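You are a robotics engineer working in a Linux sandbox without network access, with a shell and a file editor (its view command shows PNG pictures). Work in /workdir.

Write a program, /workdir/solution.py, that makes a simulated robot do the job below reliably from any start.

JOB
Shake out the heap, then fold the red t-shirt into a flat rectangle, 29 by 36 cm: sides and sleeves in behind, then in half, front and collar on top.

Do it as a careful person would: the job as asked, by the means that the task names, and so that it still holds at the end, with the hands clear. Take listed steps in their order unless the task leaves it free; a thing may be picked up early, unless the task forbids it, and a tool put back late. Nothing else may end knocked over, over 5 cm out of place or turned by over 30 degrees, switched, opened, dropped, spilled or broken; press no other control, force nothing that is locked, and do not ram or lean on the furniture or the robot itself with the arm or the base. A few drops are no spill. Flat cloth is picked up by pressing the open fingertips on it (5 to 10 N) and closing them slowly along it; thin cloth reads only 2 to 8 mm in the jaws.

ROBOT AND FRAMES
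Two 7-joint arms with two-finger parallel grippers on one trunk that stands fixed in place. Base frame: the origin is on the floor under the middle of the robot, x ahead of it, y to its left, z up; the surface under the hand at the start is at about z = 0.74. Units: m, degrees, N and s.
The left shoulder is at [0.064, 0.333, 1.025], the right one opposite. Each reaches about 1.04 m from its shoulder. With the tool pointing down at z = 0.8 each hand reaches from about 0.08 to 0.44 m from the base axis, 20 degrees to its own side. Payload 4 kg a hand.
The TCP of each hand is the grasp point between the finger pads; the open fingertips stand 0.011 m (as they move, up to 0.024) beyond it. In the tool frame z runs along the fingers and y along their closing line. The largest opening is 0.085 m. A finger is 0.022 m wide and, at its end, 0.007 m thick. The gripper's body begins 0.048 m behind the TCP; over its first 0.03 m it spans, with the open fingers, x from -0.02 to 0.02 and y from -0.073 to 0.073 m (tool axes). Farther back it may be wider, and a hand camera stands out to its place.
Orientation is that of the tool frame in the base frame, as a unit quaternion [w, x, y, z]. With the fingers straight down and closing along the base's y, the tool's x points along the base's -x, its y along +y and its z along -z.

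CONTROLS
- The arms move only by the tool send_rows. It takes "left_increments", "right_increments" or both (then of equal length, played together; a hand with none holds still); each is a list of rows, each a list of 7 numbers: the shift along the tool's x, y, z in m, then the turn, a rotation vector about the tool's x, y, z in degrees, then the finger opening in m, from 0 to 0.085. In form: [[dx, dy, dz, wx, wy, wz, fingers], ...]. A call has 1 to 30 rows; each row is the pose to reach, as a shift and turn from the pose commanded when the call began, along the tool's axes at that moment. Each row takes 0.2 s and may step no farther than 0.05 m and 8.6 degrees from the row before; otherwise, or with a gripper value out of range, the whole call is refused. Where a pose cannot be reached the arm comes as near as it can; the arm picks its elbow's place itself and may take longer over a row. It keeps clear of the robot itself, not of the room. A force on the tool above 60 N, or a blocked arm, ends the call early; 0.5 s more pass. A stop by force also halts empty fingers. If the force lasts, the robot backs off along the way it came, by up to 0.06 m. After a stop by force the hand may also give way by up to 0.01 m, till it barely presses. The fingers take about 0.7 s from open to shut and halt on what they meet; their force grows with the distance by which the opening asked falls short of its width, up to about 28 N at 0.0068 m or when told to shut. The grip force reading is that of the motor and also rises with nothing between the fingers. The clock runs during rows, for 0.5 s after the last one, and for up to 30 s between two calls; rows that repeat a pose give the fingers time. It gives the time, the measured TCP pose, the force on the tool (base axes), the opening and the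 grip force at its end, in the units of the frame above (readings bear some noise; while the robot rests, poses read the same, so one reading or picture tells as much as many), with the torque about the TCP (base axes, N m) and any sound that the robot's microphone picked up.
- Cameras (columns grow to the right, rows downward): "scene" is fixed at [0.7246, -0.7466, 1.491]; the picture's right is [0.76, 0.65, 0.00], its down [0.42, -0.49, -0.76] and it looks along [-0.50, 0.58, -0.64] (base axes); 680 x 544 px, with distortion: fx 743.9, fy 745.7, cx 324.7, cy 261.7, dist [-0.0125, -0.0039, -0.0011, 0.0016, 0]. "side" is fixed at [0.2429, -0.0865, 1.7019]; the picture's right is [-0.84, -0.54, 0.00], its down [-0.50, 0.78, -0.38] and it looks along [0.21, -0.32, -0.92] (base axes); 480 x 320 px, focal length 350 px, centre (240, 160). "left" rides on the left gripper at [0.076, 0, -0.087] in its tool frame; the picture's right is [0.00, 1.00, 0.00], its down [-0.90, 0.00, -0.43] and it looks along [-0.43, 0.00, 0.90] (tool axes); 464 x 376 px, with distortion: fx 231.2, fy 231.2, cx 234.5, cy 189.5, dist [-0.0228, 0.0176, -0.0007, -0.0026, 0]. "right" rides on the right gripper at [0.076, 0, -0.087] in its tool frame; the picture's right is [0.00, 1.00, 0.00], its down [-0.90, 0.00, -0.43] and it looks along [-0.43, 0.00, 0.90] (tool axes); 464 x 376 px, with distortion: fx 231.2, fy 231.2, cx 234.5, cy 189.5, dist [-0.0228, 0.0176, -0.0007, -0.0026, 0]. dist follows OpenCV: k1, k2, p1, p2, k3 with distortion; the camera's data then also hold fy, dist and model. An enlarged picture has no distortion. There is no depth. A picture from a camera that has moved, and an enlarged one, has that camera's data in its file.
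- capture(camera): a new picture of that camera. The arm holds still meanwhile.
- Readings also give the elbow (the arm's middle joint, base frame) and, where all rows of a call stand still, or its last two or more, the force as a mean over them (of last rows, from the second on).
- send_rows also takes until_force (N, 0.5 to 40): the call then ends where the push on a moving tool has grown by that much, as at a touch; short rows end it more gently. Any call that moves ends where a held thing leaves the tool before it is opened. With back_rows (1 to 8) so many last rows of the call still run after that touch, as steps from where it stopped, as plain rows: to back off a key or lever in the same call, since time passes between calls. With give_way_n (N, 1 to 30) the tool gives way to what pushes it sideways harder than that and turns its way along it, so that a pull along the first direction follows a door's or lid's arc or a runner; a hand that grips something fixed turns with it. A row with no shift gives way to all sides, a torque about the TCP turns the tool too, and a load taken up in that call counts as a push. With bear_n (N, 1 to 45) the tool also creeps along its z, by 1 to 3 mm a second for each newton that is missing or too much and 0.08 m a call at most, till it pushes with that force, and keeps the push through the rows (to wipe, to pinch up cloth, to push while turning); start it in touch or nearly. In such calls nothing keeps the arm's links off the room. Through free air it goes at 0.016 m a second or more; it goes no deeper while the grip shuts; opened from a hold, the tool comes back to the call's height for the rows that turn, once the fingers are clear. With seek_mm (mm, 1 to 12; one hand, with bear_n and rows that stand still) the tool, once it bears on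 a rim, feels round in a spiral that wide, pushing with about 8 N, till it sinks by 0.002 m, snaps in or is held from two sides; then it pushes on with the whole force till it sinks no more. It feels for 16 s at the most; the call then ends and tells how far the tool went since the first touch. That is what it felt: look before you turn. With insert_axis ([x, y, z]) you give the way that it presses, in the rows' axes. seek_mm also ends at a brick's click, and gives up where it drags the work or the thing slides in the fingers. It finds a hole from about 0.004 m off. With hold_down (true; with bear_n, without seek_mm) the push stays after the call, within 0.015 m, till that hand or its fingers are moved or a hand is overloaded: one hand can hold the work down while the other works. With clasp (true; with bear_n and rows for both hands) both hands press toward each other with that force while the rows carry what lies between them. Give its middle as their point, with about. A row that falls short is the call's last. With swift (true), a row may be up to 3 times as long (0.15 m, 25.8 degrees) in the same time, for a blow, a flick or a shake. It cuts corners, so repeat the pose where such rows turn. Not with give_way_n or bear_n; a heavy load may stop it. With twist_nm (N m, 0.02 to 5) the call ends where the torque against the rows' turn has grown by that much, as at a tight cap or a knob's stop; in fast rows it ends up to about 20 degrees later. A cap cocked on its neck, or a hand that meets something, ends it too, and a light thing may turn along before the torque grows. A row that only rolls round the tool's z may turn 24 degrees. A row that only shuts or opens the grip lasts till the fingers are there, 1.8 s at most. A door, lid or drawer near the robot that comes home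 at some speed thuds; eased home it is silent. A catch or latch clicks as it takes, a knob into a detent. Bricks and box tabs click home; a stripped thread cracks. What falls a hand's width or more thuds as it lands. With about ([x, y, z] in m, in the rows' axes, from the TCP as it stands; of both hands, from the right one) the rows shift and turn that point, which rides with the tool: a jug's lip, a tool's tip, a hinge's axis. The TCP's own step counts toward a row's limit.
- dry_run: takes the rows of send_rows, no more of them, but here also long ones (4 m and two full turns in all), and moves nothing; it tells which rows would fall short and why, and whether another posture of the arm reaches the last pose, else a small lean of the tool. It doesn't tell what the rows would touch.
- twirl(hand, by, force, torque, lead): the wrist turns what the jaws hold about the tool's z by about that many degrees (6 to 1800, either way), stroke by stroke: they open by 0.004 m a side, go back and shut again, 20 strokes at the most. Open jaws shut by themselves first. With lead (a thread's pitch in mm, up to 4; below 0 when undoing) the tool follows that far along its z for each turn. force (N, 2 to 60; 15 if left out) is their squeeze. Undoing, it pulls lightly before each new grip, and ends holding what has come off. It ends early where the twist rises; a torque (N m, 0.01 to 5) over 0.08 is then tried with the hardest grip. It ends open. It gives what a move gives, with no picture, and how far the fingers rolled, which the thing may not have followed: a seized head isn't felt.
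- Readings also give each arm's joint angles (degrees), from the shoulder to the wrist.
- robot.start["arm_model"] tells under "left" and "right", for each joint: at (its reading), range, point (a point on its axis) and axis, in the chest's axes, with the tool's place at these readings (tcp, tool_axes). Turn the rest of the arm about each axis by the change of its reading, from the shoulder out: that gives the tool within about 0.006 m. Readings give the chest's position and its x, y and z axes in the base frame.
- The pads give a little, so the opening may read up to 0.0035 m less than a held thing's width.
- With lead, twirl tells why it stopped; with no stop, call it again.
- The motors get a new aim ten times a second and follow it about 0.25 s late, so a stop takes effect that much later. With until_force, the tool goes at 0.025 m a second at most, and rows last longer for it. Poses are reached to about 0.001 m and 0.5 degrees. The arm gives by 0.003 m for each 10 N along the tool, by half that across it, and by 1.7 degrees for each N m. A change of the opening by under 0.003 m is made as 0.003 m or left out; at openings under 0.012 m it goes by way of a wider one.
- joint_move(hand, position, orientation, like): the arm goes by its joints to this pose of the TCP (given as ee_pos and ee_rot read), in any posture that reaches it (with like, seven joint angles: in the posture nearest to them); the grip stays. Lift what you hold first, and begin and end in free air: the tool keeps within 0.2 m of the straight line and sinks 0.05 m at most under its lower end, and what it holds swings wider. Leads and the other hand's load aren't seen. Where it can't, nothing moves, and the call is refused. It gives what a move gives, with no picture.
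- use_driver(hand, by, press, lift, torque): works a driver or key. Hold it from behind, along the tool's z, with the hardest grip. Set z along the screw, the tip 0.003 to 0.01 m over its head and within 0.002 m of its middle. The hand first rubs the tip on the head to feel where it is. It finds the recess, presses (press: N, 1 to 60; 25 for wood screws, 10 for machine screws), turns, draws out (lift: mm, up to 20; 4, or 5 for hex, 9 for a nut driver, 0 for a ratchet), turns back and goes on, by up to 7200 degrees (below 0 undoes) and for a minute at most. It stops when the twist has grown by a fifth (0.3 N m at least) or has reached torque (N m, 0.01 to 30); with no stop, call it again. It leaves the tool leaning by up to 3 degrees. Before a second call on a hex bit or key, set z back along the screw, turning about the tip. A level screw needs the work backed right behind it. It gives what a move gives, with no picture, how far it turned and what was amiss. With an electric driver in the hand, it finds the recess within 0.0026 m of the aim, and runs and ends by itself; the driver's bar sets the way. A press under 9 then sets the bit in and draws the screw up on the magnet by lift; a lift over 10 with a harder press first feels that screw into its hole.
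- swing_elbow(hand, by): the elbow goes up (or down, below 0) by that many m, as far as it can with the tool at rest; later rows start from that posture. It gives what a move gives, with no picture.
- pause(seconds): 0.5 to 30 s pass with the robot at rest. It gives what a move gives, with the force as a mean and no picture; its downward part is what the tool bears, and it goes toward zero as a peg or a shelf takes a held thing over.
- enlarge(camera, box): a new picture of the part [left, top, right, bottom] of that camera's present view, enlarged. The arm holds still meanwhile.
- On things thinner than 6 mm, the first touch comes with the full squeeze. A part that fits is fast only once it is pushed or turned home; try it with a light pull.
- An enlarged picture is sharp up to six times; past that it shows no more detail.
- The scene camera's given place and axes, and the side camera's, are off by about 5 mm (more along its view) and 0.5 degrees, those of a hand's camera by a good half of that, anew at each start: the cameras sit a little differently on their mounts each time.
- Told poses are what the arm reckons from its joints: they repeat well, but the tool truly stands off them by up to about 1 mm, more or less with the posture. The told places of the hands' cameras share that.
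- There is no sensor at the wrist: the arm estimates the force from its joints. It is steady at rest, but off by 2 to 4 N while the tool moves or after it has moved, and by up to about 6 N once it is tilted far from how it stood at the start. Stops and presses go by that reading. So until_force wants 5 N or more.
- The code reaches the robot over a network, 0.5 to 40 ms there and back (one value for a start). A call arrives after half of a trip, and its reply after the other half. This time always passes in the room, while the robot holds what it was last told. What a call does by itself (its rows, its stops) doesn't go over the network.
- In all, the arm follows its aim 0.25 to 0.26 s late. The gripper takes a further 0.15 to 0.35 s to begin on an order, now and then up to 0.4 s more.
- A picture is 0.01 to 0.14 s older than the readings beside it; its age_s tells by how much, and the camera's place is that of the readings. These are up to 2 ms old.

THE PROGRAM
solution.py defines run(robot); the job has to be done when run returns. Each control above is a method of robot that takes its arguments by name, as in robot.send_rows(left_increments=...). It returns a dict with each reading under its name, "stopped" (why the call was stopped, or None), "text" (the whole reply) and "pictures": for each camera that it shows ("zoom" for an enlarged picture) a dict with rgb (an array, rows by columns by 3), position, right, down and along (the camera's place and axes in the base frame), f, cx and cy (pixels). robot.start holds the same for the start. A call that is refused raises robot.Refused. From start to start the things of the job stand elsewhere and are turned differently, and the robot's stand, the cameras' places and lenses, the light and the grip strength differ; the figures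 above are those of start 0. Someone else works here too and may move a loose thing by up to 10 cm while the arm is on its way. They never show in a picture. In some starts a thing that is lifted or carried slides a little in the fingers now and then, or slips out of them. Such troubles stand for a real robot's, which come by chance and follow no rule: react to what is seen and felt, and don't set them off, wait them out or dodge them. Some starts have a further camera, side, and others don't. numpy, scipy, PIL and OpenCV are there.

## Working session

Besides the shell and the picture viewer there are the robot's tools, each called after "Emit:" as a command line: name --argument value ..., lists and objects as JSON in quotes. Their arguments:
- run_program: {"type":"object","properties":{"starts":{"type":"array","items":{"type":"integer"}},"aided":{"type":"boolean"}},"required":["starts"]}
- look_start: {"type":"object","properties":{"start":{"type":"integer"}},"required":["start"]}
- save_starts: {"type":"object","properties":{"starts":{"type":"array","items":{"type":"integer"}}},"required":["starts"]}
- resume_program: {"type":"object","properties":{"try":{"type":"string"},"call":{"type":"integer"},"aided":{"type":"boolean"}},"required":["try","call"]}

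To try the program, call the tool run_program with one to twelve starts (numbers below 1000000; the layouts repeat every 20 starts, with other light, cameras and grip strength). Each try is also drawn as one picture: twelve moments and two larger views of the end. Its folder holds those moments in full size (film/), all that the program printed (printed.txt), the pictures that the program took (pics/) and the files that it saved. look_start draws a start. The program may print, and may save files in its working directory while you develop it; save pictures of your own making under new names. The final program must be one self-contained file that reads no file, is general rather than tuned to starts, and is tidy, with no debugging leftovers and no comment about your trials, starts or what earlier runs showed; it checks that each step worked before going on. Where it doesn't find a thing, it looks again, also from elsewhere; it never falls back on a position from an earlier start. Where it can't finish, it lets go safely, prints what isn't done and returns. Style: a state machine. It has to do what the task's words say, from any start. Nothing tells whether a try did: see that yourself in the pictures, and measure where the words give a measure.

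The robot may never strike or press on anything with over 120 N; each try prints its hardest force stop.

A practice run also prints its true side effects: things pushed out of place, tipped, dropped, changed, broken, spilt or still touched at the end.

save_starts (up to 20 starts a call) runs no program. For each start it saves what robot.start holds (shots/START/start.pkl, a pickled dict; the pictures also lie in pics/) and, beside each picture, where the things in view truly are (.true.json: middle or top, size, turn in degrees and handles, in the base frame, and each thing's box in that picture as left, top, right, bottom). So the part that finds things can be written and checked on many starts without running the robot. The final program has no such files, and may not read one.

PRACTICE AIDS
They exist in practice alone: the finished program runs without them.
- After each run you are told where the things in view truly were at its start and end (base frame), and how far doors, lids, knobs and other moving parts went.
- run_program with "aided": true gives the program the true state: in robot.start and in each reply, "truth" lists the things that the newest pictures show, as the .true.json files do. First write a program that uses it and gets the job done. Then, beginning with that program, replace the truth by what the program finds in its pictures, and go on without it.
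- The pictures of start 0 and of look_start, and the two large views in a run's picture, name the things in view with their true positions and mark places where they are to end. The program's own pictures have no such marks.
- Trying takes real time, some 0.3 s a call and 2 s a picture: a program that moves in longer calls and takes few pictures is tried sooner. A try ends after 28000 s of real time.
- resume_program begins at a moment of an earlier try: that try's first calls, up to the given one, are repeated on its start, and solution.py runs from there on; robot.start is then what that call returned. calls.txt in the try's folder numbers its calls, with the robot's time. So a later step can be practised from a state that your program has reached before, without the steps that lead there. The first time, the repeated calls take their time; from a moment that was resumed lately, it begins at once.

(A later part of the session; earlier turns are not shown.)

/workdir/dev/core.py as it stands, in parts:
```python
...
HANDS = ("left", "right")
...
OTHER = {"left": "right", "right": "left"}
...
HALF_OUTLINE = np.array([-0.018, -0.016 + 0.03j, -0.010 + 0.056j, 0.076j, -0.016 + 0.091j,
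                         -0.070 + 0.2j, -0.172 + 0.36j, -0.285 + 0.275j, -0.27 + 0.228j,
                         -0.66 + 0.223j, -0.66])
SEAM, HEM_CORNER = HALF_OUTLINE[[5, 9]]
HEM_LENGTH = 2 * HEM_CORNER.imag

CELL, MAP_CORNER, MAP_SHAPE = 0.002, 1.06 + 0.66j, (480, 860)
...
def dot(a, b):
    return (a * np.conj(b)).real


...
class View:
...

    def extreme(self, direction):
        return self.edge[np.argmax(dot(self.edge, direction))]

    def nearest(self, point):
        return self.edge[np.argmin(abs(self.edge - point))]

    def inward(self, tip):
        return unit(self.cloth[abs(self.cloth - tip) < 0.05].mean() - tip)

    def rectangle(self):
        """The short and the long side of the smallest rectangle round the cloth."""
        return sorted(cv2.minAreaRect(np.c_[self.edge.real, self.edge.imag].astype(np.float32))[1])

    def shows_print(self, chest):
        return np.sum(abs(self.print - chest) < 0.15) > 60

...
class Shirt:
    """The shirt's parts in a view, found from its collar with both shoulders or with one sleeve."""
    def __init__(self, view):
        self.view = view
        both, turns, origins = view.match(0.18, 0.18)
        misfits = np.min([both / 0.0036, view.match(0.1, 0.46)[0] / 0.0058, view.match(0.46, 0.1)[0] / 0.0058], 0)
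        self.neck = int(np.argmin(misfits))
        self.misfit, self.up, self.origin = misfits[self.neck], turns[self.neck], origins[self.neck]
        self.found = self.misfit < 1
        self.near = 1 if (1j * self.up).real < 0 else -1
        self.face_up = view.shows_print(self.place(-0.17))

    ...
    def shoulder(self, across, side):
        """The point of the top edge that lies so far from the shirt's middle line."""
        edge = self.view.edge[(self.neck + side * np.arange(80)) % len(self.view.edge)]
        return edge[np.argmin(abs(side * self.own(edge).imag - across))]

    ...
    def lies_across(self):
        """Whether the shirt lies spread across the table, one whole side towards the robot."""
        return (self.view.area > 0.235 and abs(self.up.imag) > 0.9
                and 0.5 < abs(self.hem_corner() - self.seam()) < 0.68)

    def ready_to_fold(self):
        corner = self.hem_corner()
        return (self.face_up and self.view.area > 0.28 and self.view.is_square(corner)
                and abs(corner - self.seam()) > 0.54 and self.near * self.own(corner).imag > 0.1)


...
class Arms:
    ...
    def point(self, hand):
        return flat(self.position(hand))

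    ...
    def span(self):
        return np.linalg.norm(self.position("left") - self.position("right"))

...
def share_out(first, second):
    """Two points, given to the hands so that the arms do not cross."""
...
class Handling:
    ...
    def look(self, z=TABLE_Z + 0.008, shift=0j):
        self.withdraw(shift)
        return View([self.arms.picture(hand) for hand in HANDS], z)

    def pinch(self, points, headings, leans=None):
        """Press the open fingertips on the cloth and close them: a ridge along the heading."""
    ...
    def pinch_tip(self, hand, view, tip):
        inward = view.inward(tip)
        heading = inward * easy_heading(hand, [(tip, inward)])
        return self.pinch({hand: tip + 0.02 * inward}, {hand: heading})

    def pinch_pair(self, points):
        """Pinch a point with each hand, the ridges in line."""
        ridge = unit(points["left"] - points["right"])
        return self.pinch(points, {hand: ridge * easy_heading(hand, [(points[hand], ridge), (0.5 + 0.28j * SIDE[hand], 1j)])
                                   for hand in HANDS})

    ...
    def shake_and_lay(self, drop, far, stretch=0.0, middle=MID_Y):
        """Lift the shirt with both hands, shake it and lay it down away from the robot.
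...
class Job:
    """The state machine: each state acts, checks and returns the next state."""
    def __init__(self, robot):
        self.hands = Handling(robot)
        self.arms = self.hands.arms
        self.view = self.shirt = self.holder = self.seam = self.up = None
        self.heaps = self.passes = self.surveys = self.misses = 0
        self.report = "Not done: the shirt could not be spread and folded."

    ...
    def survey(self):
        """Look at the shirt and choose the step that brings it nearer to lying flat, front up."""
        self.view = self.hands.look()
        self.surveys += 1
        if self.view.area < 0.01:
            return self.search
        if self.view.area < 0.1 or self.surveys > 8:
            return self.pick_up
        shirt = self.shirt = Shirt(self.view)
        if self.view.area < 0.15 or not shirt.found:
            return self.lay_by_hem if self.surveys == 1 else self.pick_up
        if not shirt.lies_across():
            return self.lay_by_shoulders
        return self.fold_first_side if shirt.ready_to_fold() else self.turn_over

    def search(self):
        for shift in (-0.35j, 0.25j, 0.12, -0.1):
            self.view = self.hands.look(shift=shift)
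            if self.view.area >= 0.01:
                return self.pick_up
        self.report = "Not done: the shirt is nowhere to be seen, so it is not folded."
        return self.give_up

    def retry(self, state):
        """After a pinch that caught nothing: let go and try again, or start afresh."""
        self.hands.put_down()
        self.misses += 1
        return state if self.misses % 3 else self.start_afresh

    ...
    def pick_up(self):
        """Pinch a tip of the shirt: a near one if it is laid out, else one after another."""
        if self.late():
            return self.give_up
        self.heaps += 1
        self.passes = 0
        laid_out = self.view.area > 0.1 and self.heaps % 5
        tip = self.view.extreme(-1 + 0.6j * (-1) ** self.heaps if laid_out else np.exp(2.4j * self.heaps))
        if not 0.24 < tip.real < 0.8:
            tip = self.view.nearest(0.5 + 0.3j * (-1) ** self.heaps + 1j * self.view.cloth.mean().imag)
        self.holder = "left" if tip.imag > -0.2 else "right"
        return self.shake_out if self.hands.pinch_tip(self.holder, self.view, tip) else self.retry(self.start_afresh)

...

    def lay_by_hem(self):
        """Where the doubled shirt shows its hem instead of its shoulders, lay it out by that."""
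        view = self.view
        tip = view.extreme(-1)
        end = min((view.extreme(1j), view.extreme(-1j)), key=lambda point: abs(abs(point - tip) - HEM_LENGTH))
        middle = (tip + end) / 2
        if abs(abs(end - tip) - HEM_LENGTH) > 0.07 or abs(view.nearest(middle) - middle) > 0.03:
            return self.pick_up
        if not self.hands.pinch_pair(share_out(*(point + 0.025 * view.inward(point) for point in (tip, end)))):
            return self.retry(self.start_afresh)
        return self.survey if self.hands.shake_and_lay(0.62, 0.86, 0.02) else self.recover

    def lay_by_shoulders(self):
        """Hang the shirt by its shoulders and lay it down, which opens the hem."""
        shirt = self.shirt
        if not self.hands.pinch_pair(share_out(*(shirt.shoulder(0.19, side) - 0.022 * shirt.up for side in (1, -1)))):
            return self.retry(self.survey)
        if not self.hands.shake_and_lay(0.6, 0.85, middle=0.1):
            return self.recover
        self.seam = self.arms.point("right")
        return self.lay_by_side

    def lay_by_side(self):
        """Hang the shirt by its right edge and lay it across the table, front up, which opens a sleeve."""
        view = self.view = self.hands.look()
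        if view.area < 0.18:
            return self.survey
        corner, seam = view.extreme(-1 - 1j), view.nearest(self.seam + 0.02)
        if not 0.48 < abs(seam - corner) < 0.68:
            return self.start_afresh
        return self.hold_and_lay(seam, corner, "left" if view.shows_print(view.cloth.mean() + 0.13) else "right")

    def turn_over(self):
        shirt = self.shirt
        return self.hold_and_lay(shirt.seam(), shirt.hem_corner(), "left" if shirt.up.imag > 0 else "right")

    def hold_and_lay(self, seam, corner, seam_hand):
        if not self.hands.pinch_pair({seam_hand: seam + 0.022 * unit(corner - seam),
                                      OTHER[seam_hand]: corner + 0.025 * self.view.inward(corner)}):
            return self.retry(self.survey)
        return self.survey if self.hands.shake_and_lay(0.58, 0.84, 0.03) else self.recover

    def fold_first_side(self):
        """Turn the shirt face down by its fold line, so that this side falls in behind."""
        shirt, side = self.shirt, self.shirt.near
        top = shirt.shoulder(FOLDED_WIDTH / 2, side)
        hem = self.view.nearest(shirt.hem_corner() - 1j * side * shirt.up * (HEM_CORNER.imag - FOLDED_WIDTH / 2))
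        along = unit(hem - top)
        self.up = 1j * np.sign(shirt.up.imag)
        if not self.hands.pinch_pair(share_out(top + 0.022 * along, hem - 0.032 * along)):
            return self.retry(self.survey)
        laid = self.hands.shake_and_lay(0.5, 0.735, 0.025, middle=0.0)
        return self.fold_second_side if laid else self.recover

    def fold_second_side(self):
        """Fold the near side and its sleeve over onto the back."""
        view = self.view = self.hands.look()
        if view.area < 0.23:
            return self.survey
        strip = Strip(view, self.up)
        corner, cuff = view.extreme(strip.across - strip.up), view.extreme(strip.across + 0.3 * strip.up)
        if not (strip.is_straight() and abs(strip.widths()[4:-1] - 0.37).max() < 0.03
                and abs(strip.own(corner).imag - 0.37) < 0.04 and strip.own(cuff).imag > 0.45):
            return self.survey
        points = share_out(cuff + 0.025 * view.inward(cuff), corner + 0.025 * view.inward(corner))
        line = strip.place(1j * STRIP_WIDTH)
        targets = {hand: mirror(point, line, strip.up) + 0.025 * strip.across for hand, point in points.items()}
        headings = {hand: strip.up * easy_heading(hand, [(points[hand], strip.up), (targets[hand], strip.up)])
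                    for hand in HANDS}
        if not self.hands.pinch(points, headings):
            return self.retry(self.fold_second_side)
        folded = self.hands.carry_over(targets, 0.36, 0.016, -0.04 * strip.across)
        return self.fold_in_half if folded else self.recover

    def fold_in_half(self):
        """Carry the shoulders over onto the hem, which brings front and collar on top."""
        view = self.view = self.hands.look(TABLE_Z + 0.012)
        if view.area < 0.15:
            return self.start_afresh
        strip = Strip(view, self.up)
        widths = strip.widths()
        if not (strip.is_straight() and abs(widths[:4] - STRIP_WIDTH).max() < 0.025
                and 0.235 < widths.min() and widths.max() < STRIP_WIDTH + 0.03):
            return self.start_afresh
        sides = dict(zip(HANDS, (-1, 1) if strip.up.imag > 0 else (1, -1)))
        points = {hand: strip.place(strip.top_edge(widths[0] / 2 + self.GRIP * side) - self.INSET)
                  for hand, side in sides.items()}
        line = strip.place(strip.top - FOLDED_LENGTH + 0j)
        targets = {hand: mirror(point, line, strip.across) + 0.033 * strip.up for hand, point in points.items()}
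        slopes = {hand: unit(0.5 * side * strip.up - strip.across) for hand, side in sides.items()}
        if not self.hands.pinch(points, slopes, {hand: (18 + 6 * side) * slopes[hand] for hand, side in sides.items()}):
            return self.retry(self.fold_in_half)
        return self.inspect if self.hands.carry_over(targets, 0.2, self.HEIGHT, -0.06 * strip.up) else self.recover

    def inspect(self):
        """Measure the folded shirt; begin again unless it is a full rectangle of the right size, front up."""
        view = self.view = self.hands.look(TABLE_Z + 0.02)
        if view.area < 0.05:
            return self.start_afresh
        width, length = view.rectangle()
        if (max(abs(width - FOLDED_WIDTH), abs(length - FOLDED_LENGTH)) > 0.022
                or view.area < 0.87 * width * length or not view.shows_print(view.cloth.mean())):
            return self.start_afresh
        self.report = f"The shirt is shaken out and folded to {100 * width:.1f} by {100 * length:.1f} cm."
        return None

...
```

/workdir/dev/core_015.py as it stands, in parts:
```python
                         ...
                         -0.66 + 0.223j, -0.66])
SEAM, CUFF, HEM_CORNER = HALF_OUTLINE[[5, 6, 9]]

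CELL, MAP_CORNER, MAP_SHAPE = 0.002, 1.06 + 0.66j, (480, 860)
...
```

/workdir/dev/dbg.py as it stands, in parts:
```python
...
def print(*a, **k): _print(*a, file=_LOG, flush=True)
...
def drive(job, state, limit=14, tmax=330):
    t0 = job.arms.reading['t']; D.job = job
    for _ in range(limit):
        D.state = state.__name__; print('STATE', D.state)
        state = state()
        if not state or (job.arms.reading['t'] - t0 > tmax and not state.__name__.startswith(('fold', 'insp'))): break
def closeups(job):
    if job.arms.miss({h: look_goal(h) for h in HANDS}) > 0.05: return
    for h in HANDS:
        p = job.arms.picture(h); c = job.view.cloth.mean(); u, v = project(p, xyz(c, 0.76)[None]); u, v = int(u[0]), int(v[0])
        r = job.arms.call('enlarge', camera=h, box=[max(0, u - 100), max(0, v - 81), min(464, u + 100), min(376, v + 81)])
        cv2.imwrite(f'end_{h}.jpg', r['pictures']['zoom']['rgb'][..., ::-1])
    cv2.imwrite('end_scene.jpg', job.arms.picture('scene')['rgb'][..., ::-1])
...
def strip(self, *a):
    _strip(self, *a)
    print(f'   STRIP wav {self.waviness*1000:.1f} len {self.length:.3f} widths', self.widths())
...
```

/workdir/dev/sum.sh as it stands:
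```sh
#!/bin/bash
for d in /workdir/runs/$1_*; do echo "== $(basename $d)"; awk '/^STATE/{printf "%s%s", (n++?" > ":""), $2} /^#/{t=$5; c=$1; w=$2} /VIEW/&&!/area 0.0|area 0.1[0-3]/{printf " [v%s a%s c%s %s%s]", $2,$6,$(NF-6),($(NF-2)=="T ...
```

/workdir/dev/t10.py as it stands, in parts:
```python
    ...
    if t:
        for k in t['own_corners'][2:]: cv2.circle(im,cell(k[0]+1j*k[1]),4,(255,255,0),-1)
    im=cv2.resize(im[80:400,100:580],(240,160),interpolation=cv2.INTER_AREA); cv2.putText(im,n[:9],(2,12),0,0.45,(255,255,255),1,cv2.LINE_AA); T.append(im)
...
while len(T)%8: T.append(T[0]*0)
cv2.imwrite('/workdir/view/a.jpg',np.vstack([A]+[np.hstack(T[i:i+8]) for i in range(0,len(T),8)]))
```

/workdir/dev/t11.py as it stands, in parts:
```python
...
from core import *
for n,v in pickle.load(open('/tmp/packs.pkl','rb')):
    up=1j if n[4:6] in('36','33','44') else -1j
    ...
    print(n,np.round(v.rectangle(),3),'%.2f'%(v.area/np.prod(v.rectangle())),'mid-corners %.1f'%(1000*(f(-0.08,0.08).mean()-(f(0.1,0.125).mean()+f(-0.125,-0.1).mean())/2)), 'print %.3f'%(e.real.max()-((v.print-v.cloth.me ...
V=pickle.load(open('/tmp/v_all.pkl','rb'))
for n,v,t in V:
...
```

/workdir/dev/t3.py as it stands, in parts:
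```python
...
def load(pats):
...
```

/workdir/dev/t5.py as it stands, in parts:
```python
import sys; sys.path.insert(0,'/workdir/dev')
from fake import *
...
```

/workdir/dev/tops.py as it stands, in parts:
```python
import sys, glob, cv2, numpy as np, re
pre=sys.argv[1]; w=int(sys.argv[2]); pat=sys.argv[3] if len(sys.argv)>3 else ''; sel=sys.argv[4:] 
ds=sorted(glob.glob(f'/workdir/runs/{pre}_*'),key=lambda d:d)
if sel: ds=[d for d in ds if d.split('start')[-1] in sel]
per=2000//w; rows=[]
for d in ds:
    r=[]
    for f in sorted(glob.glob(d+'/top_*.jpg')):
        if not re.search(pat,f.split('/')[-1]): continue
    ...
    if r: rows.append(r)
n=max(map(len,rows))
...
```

```bash
cd /workdir; python - <<'E'
p='dev/core.py'; s=open(p).read()
def rep(a,b):
    global s
    assert s.count(a)==1,(s.count(a),a); s=s.replace(a,b)
def between(a,b,new):
    global s
    i=s.index(a); j=s.index(b,i); s=s[:i]+new+s[j:]
rep('''SEAM, HEM_CORNER = HALF_OUTLINE[[5, 9]]
''','''SEAM, CUFF, HEM_CORNER = HALF_OUTLINE[[5, 6, 9]]
''')
rep('''    def extreme(self, direction):
        return self.edge[np.argmax(dot(self.edge, direction))]
''','''    def extreme(self, direction, among=slice(None)):
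        edge = self.edge[among]
        return edge[np.argmax(dot(edge, direction))]
''')
rep('''    def rectangle(self):
''','''    def inset(self, tip, depth=0.025):
        return tip + depth * self.inward(tip)

    def sleeve(self):
        """A sleeve of a shirt that lies doubled, its fold away from the robot: the lobe beside the hem."""
        tip = self.extreme(-1)
        hem, neck = sorted((self.extreme(1j), self.extreme(-1j)), key=lambda end: abs(abs(end - tip) - HEM_LENGTH))
        middle = (tip + hem) / 2
        if not (-0.07 < abs(hem - tip) - HEM_LENGTH < 0.1 and abs(self.nearest(middle) - middle) < 0.025):
            return tip
        return self.extreme(1j * (tip - neck) * np.sign((tip - neck).imag), abs(self.edge - neck) < 0.4)

    def shows_collar(self, up):
        """Whether a collar stands out beyond the corners at that end of the folded shirt."""
        edge = (self.edge - self.cloth.mean()) / up
        edge = edge[(edge.real > 0.1) & (abs(edge.imag) < 0.125)]
        collar, corners = edge.real[abs(edge.imag) < 0.08], edge.real[abs(edge.imag) > 0.1]
        return len(collar) * len(corners) > 0 and collar.mean() - corners.mean() > 0.001

    def rectangle(self):
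''')
rep('self.found = self.misfit < 1\n','self.found = self.misfit < min(1, 4.4 * view.area)\n')
rep('np.arange(80)) % len(self.view.edge)]','np.arange(62)) % len(self.view.edge)]')
rep('self.view = self.shirt = self.holder = self.seam = self.up = None','self.view = self.shirt = self.holder = self.seam = self.up = None')
between('''        if self.view.area < 0.1 or self.surveys > 8:''','''    def search(self):''','''        if self.view.area < 0.1 or self.surveys > 8:
            return self.pick_up
        shirt = self.shirt = Shirt(self.view)
        if self.view.area < 0.15 or not shirt.found:
            return self.pick_up
        if not shirt.lies_across():
            return self.lay_by_shoulders
        self.up = shirt.up
        return self.fold_first_side if shirt.ready_to_fold() else self.turn_over

''')
rep('''        """Pinch a tip of the shirt: a near one if it is laid out, else one after another."""''','''        """Pinch a tip of the shirt: a sleeve or a near tip if it is laid out, else one after another."""''')
rep('''        if not 0.24 < tip.real < 0.8:
''','''        if laid_out and self.surveys == 1:
            tip = self.view.sleeve()
        if not 0.24 < tip.real < 0.8:
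''')
between('''    def lay_by_hem(self):''','''    def fold_first_side(self):''','''    def lay_by_shoulders(self):
        """Hang the shirt by its shoulders and lay it down, which opens the hem."""
        points = [self.view.inset(self.shirt.shoulder(SEAM.imag, side), 0.022) for side in (1, -1)]
        if not self.hands.pinch_pair(share_out(*points)):
            return self.retry(self.survey)
        if not self.hands.shake_and_lay(0.6, 0.85, middle=0.1):
            return self.recover
        self.seam = self.arms.point("right")
        return self.lay_by_side

    def lay_by_side(self):
        """Take the shirt by its right cuff and hem corner, in the hands that bring the front on top."""
        view = self.view = self.hands.look()
        if view.area < 0.18:
            return self.survey
        corner = view.extreme(-1 - 1j)
        if not 0.48 < abs(self.seam - corner) < 0.68:
            return self.start_afresh
        seam = view.nearest(self.seam + 0.02)
        cuff = view.extreme(-1 - 1j, abs(view.edge - seam) < 0.15)
        self.up = 1j if view.shows_print(view.cloth.mean() + 0.13) else -1j
        return self.spread(cuff, corner)

    def turn_over(self):
        """Take the shirt by its near cuff and hem corner, which brings the other face on top."""
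        view, across = self.view, 1j * self.up * np.sign(self.up.imag)
        return self.spread(view.extreme(across + 0.3 * self.up, view.edge.real > 0.235), view.extreme(across - self.up))

    def spread(self, cuff, corner):
        """Hang the shirt by a cuff and the hem corner below it, shake it and lay it open across the table."""
        self.up = 1j * np.sign(self.up.imag)
        hand = "left" if self.up.imag > 0 else "right"
        if not self.hands.pinch_pair({hand: self.view.inset(cuff, 0.02), OTHER[hand]: self.view.inset(corner)}):
            return self.retry(self.survey)
        stretch = abs(CUFF - HEM_CORNER) - 0.025 - self.arms.span()
        return self.check_spread if self.hands.shake_and_lay(0.68, 0.91, stretch, 0.0) else self.recover

    def check_spread(self):
        view = self.view = self.hands.look()
        self.surveys += 1
        if view.area < 0.24 or self.surveys > 6:
            return self.survey
        shirt = self.shirt = Shirt(view)
        if shirt.found and dot(shirt.up, self.up) > 0.85 and shirt.ready_to_fold():
            return self.fold_first_side
        return self.turn_over

''')
rep('points = share_out(cuff + 0.025 * view.inward(cuff), corner + 0.025 * view.inward(corner))','points = share_out(view.inset(cuff), view.inset(corner))')
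rep('self.GRIP * side) - self.INSET)','0.11 * side) - 0.014)')
rep('0.2, self.HEIGHT,','0.2, 0.035,')
rep('+ 0.033 * strip.up','+ 0.04 * strip.up')
rep('''        sides = dict(zip(HANDS''','''        self.up = strip.up
        sides = dict(zip(HANDS''')
rep('''                or view.area < 0.87 * width * length or not view.shows_print(view.cloth.mean())):''','''                or view.area < 0.87 * width * length
                or not (view.shows_print(view.cloth.mean()) and view.shows_collar(-self.up))):''')
rep("        return self.pinch({hand: tip + 0.02 * inward}, {hand: heading})","        return self.pinch({hand: view.inset(tip, 0.02)}, {hand: heading})")
open(p,'w').write(s)
E
cat > dev/x1.py <<'E'
def run(robot):
    job = Job(robot)
    drive(job, job.begin, 80, 255); print(job.report); closeups(job)
E
cat dev/t5.py | head -60
cat > dev/t9.py <<'E'
import pickle,sys; sys.path.insert(0,'/workdir/dev')
from core import *
V=pickle.load(open('/tmp/v_all.pkl','rb'))
def cell(p): q = (MAP_CORNER - p) / CELL; return int(round(q.imag)), int(round(q.real))
T=[]
for n,v,t in V:
    if 'lay_by_side' not in n or v.area<0.24 or n[:3]<'012': continue
    im=cv2.imdecode(v.jpg,1)
    seam=v.nearest(0.87-0.09j); c=v.extreme(-1-1j,abs(v.edge-seam)<0.15); h=v.extreme(-1-1j)
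    cv2.circle(im,cell(v.inset(c,0.02)),3,(0,255,0),1); cv2.circle(im,cell(seam),2,(255,0,0),-1)
    if t:
        for k in t['own_corners'][2:]: cv2.circle(im,cell(k[0]+1j*k[1]),2,(255,255,0),-1)
    im=cv2.resize(im[70:230,320:450],(162,200),interpolation=cv2.INTER_CUBIC); cv2.putText(im,n[:9]+' %.2f'%abs(c-h),(2,12),0,0.45,(255,255,255),1,cv2.LINE_AA); T.append(im)
while len(T)%11: T.append(T[0]*0)
cv2.imwrite('/workdir/view/a.jpg',np.vstack([np.hstack(T[i:i+11]) for i in range(0,len(T),11)]))
for n,v in pickle.load(open('/tmp/packs.pkl','rb')): print(n[:6],v.shows_collar(1j if n[4:6] in('36','33','44') else -1j),end=' ')
E
python dev/t9.py
```

```text
import sys; sys.path.insert(0,'/workdir/dev')
from fake import *
m=load(); m.Job.GRIP,m.Job.INSET,m.Job.HEIGHT=0.1,0.014,0.025
r=Fake(pics('014_start23',range(1,17)))
j=m.Job(r); m.drive(j,j.begin,15,400); print(j.report)
014_23 True 014_25 True 015_26 False 015_27 False 015_28 True 015_29 True 015_30 False 015_36 True 016_32 True 016_33 True 016_34 True 016_42 True 016_43 True 016_44 True 
```

View /workdir/view/a.jpg

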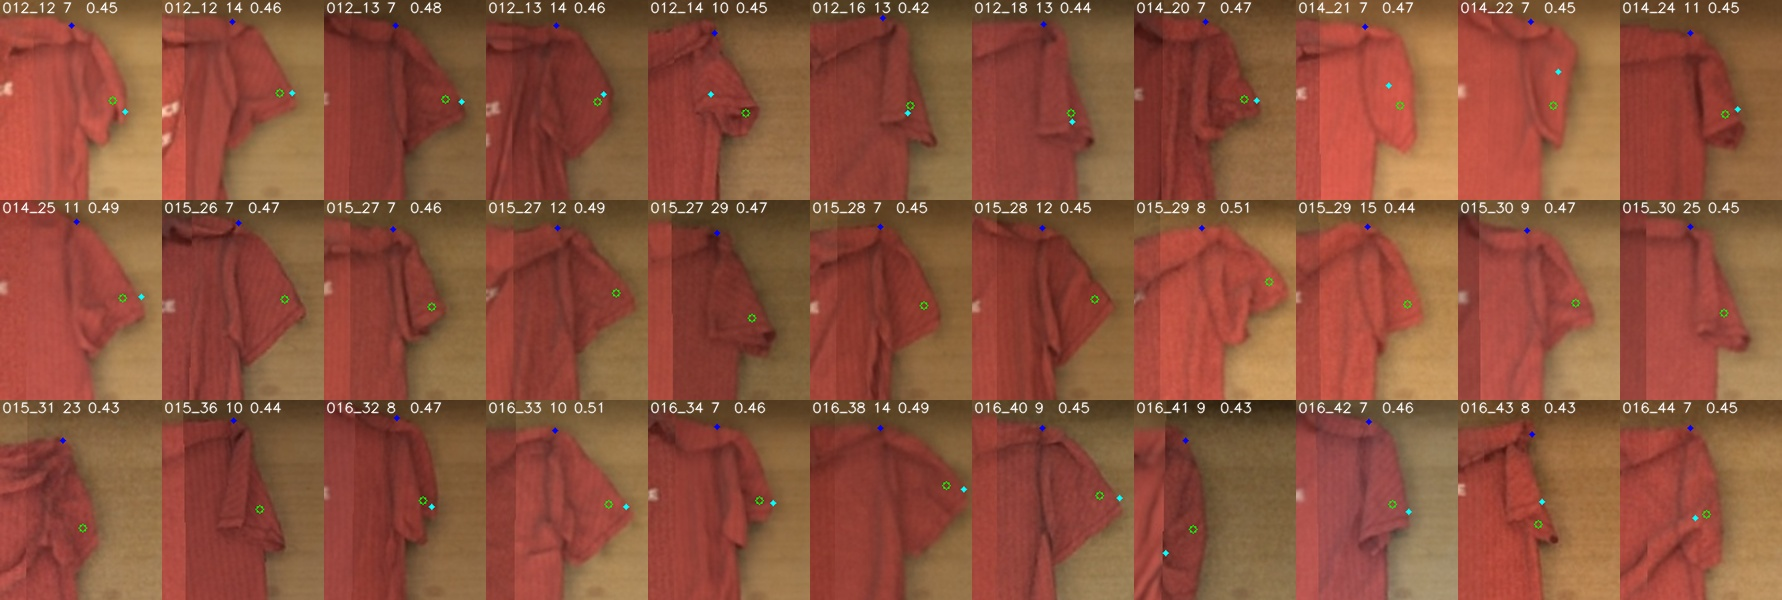

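```bash
cd /workdir; cat dev/core.py dev/dbg.py dev/x1.py > solution.py; mkdir -p /tmp/w; cd /tmp/w; python /workdir/dev/t5.py 2>&1 | grep -E "STATE|Error|Traceback|line|shirt|REFUSED" | tr '\n' ' ' | cut -c1-900
```

```text
STATE begin STATE survey STATE pick_up STATE shake_out STATE shake_out STATE lay_by_tips STATE survey STATE pick_up STATE shake_out STATE lay_by_tips STATE survey STATE lay_by_shoulders STATE lay_by_side STATE check_spread STATE survey Not done: the shirt could not be spread and folded. 
```

Emit:
run_program --starts '[46,47,48,49,50,51,52,53,54,55,56,57]' --aided true

```text
start 46: the program ran to its end; ended at 262 s after 103 calls; force stops 0; side effects: none; picture: runs/017_start46/film.png
truly, at the start (base frame, m): red work t-shirt middle [0.445, -0.15, 0.782], its own corners (two of the hem, then the upper outer ends) [[0.333, -0.159, 0.743], [0.462, -0.127, 0.741], [0.352, -0.273, 0.741], [0.373, -0.088, 0.741]], the middle of its top edge [0.571, -0.181, 0.743], 13% lying open
truly, at the end (base frame, m): red work t-shirt middle [0.638, 0.024, 0.743], its own corners (two of the hem, then the upper outer ends) [[0.5, -0.376, 0.742], [0.952, -0.257, 0.742], [0.938, 0.27, 0.745], [0.248, 0.115, 0.746]], the middle of its top edge [0.568, 0.321, 0.742], 97% lying open

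start 47: the program ran to its end; ended at 260 s after 98 calls; force stops 0; side effects: none; picture: runs/017_start47/film.png
truly, at the start (base frame, m): red work t-shirt middle [0.445, -0.15, 0.782], its own corners (two of the hem, then the upper outer ends) [[0.333, -0.159, 0.743], [0.462, -0.127, 0.741], [0.352, -0.273, 0.741], [0.373, -0.088, 0.741]], the middle of its top edge [0.571, -0.181, 0.743], 13% lying open
truly, at the end (base frame, m): red work t-shirt middle [0.681, -0.003, 0.746], its own corners (two of the hem, then the upper outer ends) [[0.936, -0.292, 0.747], [0.632, -0.28, 0.744], [0.306, 0.019, 0.745], [0.923, 0.26, 0.773]], the middle of its top edge [0.585, 0.27, 0.742], 82% lying open

start 48: the program ran to its end; ended at 271 s after 99 calls; force stops 0; side effects: work shirt is still touched; picture: runs/017_start48/film.png
truly, at the start (base frame, m): red work t-shirt middle [0.445, -0.15, 0.782], its own corners (two of the hem, then the upper outer ends) [[0.333, -0.159, 0.743], [0.462, -0.127, 0.741], [0.352, -0.274, 0.741], [0.373, -0.088, 0.741]], the middle of its top edge [0.57, -0.181, 0.743], 13% lying open
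truly, at the end (base frame, m): red work t-shirt middle [0.463, -0.284, 0.755], its own corners (two of the hem, then the upper outer ends) [[0.418, 0.078, 0.751], [0.483, -0.009, 0.745], [0.571, -0.396, 0.741], [0.535, -0.204, 0.775]], the middle of its top edge [0.464, -0.57, 0.768], 30% lying open

start 49: the program ran to its end; ended at 227 s after 91 calls; force stops 0; side effects: none; picture: runs/017_start49/film.png
truly, at the start (base frame, m): red work t-shirt middle [0.445, -0.15, 0.782], its own corners (two of the hem, then the upper outer ends) [[0.333, -0.159, 0.743], [0.462, -0.127, 0.741], [0.352, -0.274, 0.741], [0.373, -0.088, 0.741]], the middle of its top edge [0.57, -0.181, 0.743], 13% lying open
truly, at the end (base frame, m): red work t-shirt middle [0.603, -0.192, 0.752], its own corners (two of the hem, then the upper outer ends) [[0.671, -0.321, 0.746], [0.556, -0.303, 0.751], [0.646, -0.25, 0.745], [0.558, -0.252, 0.758]], the middle of its top edge [0.603, -0.389, 0.742], 29% lying open

start 50: the program ran to its end; ended at 256 s after 101 calls; force stops 0; side effects: none; picture: runs/017_start50/film.png
truly, at the start (base frame, m): red work t-shirt middle [0.465, -0.189, 0.782], its own corners (two of the hem, then the upper outer ends) [[0.577, -0.18, 0.743], [0.448, -0.212, 0.741], [0.558, -0.066, 0.741], [0.537, -0.252, 0.741]], the middle of its top edge [0.34, -0.158, 0.743], 13% lying open
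truly, at the end (base frame, m): red work t-shirt middle [0.657, -0.045, 0.748], its own corners (two of the hem, then the upper outer ends) [[0.485, 0.206, 0.742], [0.684, 0.296, 0.757], [0.536, -0.093, 0.753], [0.502, -0.261, 0.742]], the middle of its top edge [0.746, -0.345, 0.767], 56% lying open

start 51: the program ran to its end; ended at 275 s after 101 calls; force stops 0; side effects: none; picture: runs/017_start51/film.png
truly, at the start (base frame, m): red work t-shirt middle [0.465, -0.189, 0.782], its own corners (two of the hem, then the upper outer ends) [[0.577, -0.18, 0.743], [0.448, -0.212, 0.741], [0.558, -0.066, 0.741], [0.537, -0.252, 0.741]], the middle of its top edge [0.34, -0.158, 0.743], 13% lying open
truly, at the end (base frame, m): red work t-shirt middle [0.667, -0.023, 0.746], its own corners (two of the hem, then the upper outer ends) [[0.569, 0.305, 0.742], [0.903, 0.268, 0.747], [0.923, -0.262, 0.75], [0.306, -0.061, 0.745]], the middle of its top edge [0.599, -0.301, 0.742], 84% lying open

start 52: the program ran to its end; ended at 261 s after 102 calls; force stops 0; side effects: none; picture: runs/017_start52/film.png
truly, at the start (base frame, m): red work t-shirt middle [0.445, -0.15, 0.782], its own corners (two of the hem, then the upper outer ends) [[0.333, -0.159, 0.743], [0.462, -0.127, 0.741], [0.352, -0.274, 0.741], [0.373, -0.088, 0.741]], the middle of its top edge [0.57, -0.181, 0.743], 13% lying open
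truly, at the end (base frame, m): red work t-shirt middle [0.59, -0.168, 0.752], its own corners (two of the hem, then the upper outer ends) [[0.681, -0.328, 0.742], [0.492, -0.305, 0.749], [0.627, -0.182, 0.745], [0.537, -0.222, 0.752]], the middle of its top edge [0.596, -0.351, 0.742], 30% lying open

start 53: the program ran to its end; ended at 273 s after 106 calls; force stops 0; side effects: none; picture: runs/017_start53/film.png
truly, at the start (base frame, m): red work t-shirt middle [0.445, -0.15, 0.782], its own corners (two of the hem, then the upper outer ends) [[0.333, -0.159, 0.743], [0.462, -0.127, 0.741], [0.352, -0.273, 0.741], [0.373, -0.088, 0.741]], the middle of its top edge [0.571, -0.181, 0.743], 13% lying open
truly, at the end (base frame, m): red work t-shirt middle [0.677, 0.016, 0.747], its own corners (two of the hem, then the upper outer ends) [[0.628, -0.294, 0.747], [0.878, -0.27, 0.744], [0.918, 0.25, 0.749], [0.327, 0.028, 0.741]], the middle of its top edge [0.608, 0.282, 0.742], 76% lying open

start 54: the program ran to its end; ended at 301 s after 118 calls; force stops 0; side effects: none; picture: runs/017_start54/film.png
truly, at the start (base frame, m): red work t-shirt middle [0.445, -0.15, 0.782], its own corners (two of the hem, then the upper outer ends) [[0.333, -0.159, 0.743], [0.462, -0.127, 0.741], [0.352, -0.273, 0.741], [0.373, -0.088, 0.741]], the middle of its top edge [0.571, -0.181, 0.743], 13% lying open
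truly, at the end (base frame, m): red work t-shirt middle [0.608, -0.197, 0.752], its own corners (two of the hem, then the upper outer ends) [[0.68, -0.291, 0.759], [0.524, -0.303, 0.754], [0.644, -0.222, 0.748], [0.552, -0.283, 0.757]], the middle of its top edge [0.615, -0.385, 0.742], 30% lying open

start 55: the program ran to its end; ended at 285 s after 116 calls; force stops 0; side effects: none; picture: runs/017_start55/film.png
truly, at the start (base frame, m): red work t-shirt middle [0.456, -0.173, 0.79], its own corners (two of the hem, then the upper outer ends) [[0.547, -0.215, 0.742], [0.515, -0.195, 0.742], [0.55, -0.086, 0.76], [0.538, -0.129, 0.743]], the middle of its top edge [0.399, -0.175, 0.829], 12% lying open; laundry basket middle [0.845, -0.17, 1.405], turned 90.0 degrees
truly, at the end (base frame, m): red work t-shirt middle [0.59, -0.003, 0.746], its own corners (two of the hem, then the upper outer ends) [[0.649, -0.336, 0.749], [0.484, -0.371, 0.742], [0.283, 0.129, 0.745], [0.524, 0.216, 0.748]], the middle of its top edge [0.623, 0.298, 0.742], 66% lying open

start 56: the program ran to its end; ended at 288 s after 109 calls; force stops 0; side effects: none; picture: runs/017_start56/film.png
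truly, at the start (base frame, m): red work t-shirt middle [0.465, -0.189, 0.782], its own corners (two of the hem, then the upper outer ends) [[0.577, -0.18, 0.743], [0.448, -0.212, 0.741], [0.558, -0.066, 0.741], [0.537, -0.252, 0.741]], the middle of its top edge [0.34, -0.158, 0.743], 13% lying open
truly, at the end (base frame, m): red work t-shirt middle [0.709, -0.059, 0.746], its own corners (two of the hem, then the upper outer ends) [[0.928, 0.235, 0.749], [0.591, 0.308, 0.742], [0.335, -0.174, 0.746], [0.917, -0.19, 0.781]], the middle of its top edge [0.629, -0.272, 0.757], 81% lying open

start 57: the program ran to its end; ended at 282 s after 103 calls; force stops 0; side effects: none; picture: runs/017_start57/film.png
truly, at the start (base frame, m): red work t-shirt middle [0.465, -0.189, 0.782], its own corners (two of the hem, then the upper outer ends) [[0.577, -0.18, 0.743], [0.448, -0.212, 0.741], [0.558, -0.066, 0.741], [0.537, -0.252, 0.741]], the middle of its top edge [0.34, -0.158, 0.743], 13% lying open
truly, at the end (base frame, m): red work t-shirt middle [0.645, 0.018, 0.745], its own corners (two of the hem, then the upper outer ends) [[0.619, -0.312, 0.742], [0.943, -0.252, 0.742], [0.932, 0.255, 0.755], [0.251, 0.088, 0.741]], the middle of its top edge [0.561, 0.298, 0.743], 89% lying open
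```

```bash
cd /workdir; bash dev/sum.sh 017 | sed 's/check_spread/CS/g; s/turn_over/TO/g'; python dev/tops.py 017 198 '(0[4-9]|[12].)_(survey|lay|check|fold|insp)'
```

```text
== 017_start46
begin > sv > pick_up > rope > rope > tips > sv [v4 a0.228 c0.25 ] > shoulders > side [v5 a0.282 c1.14 F] > CS [v6 a0.297 c0.60 FH] > TO > CS [v7 a0.267 c0.74 ] > TO !FORCE(#75 pinch/se11) !short(#75 pinch/se11) !short(#75 pinch/se11) > sv [v8 a0.267 c0.73 ] > shoulders > side [v9 a0.283 c1.24 F] t262.4
== 017_start47
begin > sv > pick_up > rope > rope > tips > sv [v4 a0.211 c0.66 ] > shoulders > side [v5 a0.281 c0.79 F] > CS [v6 a0.301 c0.76 FH] > TO > CS [v7 a0.296 c0.57 H] > TO > CS [v8 a0.303 c0.31 FH] > TO > CS [v9 a0.281 c0.53 ] > TO !FORCE(#96 pinch/se11) !short(#96 pinch/se11) !short(#96 pinch/se11) t259.6
== 017_start48
begin > sv > pick_up > rope > rope [v3 a0.142 c1.08 ] > tips > sv [v4 a0.223 c0.45 ] > shoulders > side [v5 a0.274 c1.21 F] > CS [v6 a0.326 c0.66 FH] > fold_first_side > fold_second_side [v7 a0.261 c0.48 H] > fold_in_half [v8 a0.181 c1.28 ] > inspect > start_afresh > sv > pick_up > rope t271.0
== 017_start49
begin > sv > pick_up > rope > rope > tips > sv [v4 a0.213 c0.72 ] > shoulders > side [v5 a0.274 c1.23 F] !SLIP(#46 pinch/se4 (left) > CS [v6 a0.317 c0.78 FH] > fold_first_side > fold_second_side [v7 a0.259 c0.43 H] > fold_in_half [v8 a0.179 c1.12 ] > inspect t226.4
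== 017_start50
begin > sv > pick_up > start_afresh > sv > pick_up > rope > rope > rope > tips > sv > pick_up > rope > tips > sv [v8 a0.156 c0.88 F] > pick_up > rope > rope > tips > sv [v11 a0.191 c1.31 ] t255.3
== 017_start51
begin > sv > pick_up > rope > rope > rope > tips > sv [v5 a0.185 c0.42 F] > shoulders > side [v6 a0.253 c1.18 ] > CS [v7 a0.291 c0.94 F] > TO > CS [v8 a0.305 c0.36 H] > TO > CS [v9 a0.283 c0.75 FH] > TO t274.9
== 017_start52
begin > sv > pick_up > rope > rope > rope > tips > sv [v5 a0.216 c0.35 ] > shoulders > side [v6 a0.278 c1.11 FH] > CS [v7 a0.310 c0.70 FH] > fold_first_side > fold_second_side [v8 a0.254 c0.36 H] > fold_in_half [v9 a0.185 c1.25 ] > inspect t260.5
== 017_start53
begin > sv > pick_up > rope > rope [v3 a0.149 c0.92 F] > tips > sv [v4 a0.217 c0.50 ] > shoulders > side [v5 a0.274 c0.93 F] > CS [v6 a0.273 c0.97 F] > TO > CS [v7 a0.298 c0.76 H] > TO > CS [v8 a0.281 c0.32 FH] > TO > CS [v9 a0.267 c0.30 ] > TO t272.9
== 017_start54
begin > sv > pick_up > rope > rope > tips > sv [v4 a0.223 c0.29 ] > shoulders > side [v5 a0.280 c1.02 F] > CS [v6 a0.313 c0.49 FH] > TO > CS [v7 a0.283 c0.53 ] > TO > CS [v8 a0.323 c0.33 FH] > fold_first_side > fold_second_side [v9 a0.257 c0.51 H] > fold_in_half [v10 a0.182 c1.23 ] > inspect t300.9
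== 017_start55
begin > sv > pick_up > rope > rope > rope > rope [v5 a0.161 c0.85 ] > tips > sv [v6 a0.214 c0.40 ] > shoulders > side [v7 a0.282 c0.96 FH] > CS [v8 a0.286 c1.21 FH] > TO > CS [v9 a0.297 c0.59 H] > TO > CS [v10 a0.309 c0.22 FH] > fold_first_side > fold_second_side [v11 a0.228 c0.42 ] t284.5
== 017_start56
begin > sv > pick_up > rope > rope > rope > rope [v5 a0.144 c0.97 ] > tips > sv [v6 a0.171 c1.26 F] > pick_up > rope !SLIP(#53 shake_and_trail/se12 (left) > recover > sv > pick_up > rope > rope > tips > sv [v10 a0.183 c0.73 F] > shoulders > side [v11 a0.263 c1.20 H] t288.1
== 017_start57
begin > sv > pick_up > rope > rope > tips > sv > pick_up > rope > rope !short(#45 shake_and_trail/se12) > recover !short(#46 put_down/se9) !short(#48 release/se4) > sv > pick_up > rope > rope > tips > sv [v9 a0.171 c0.75 ] > shoulders > side [v10 a0.193 c1.04 F] t281.5
```

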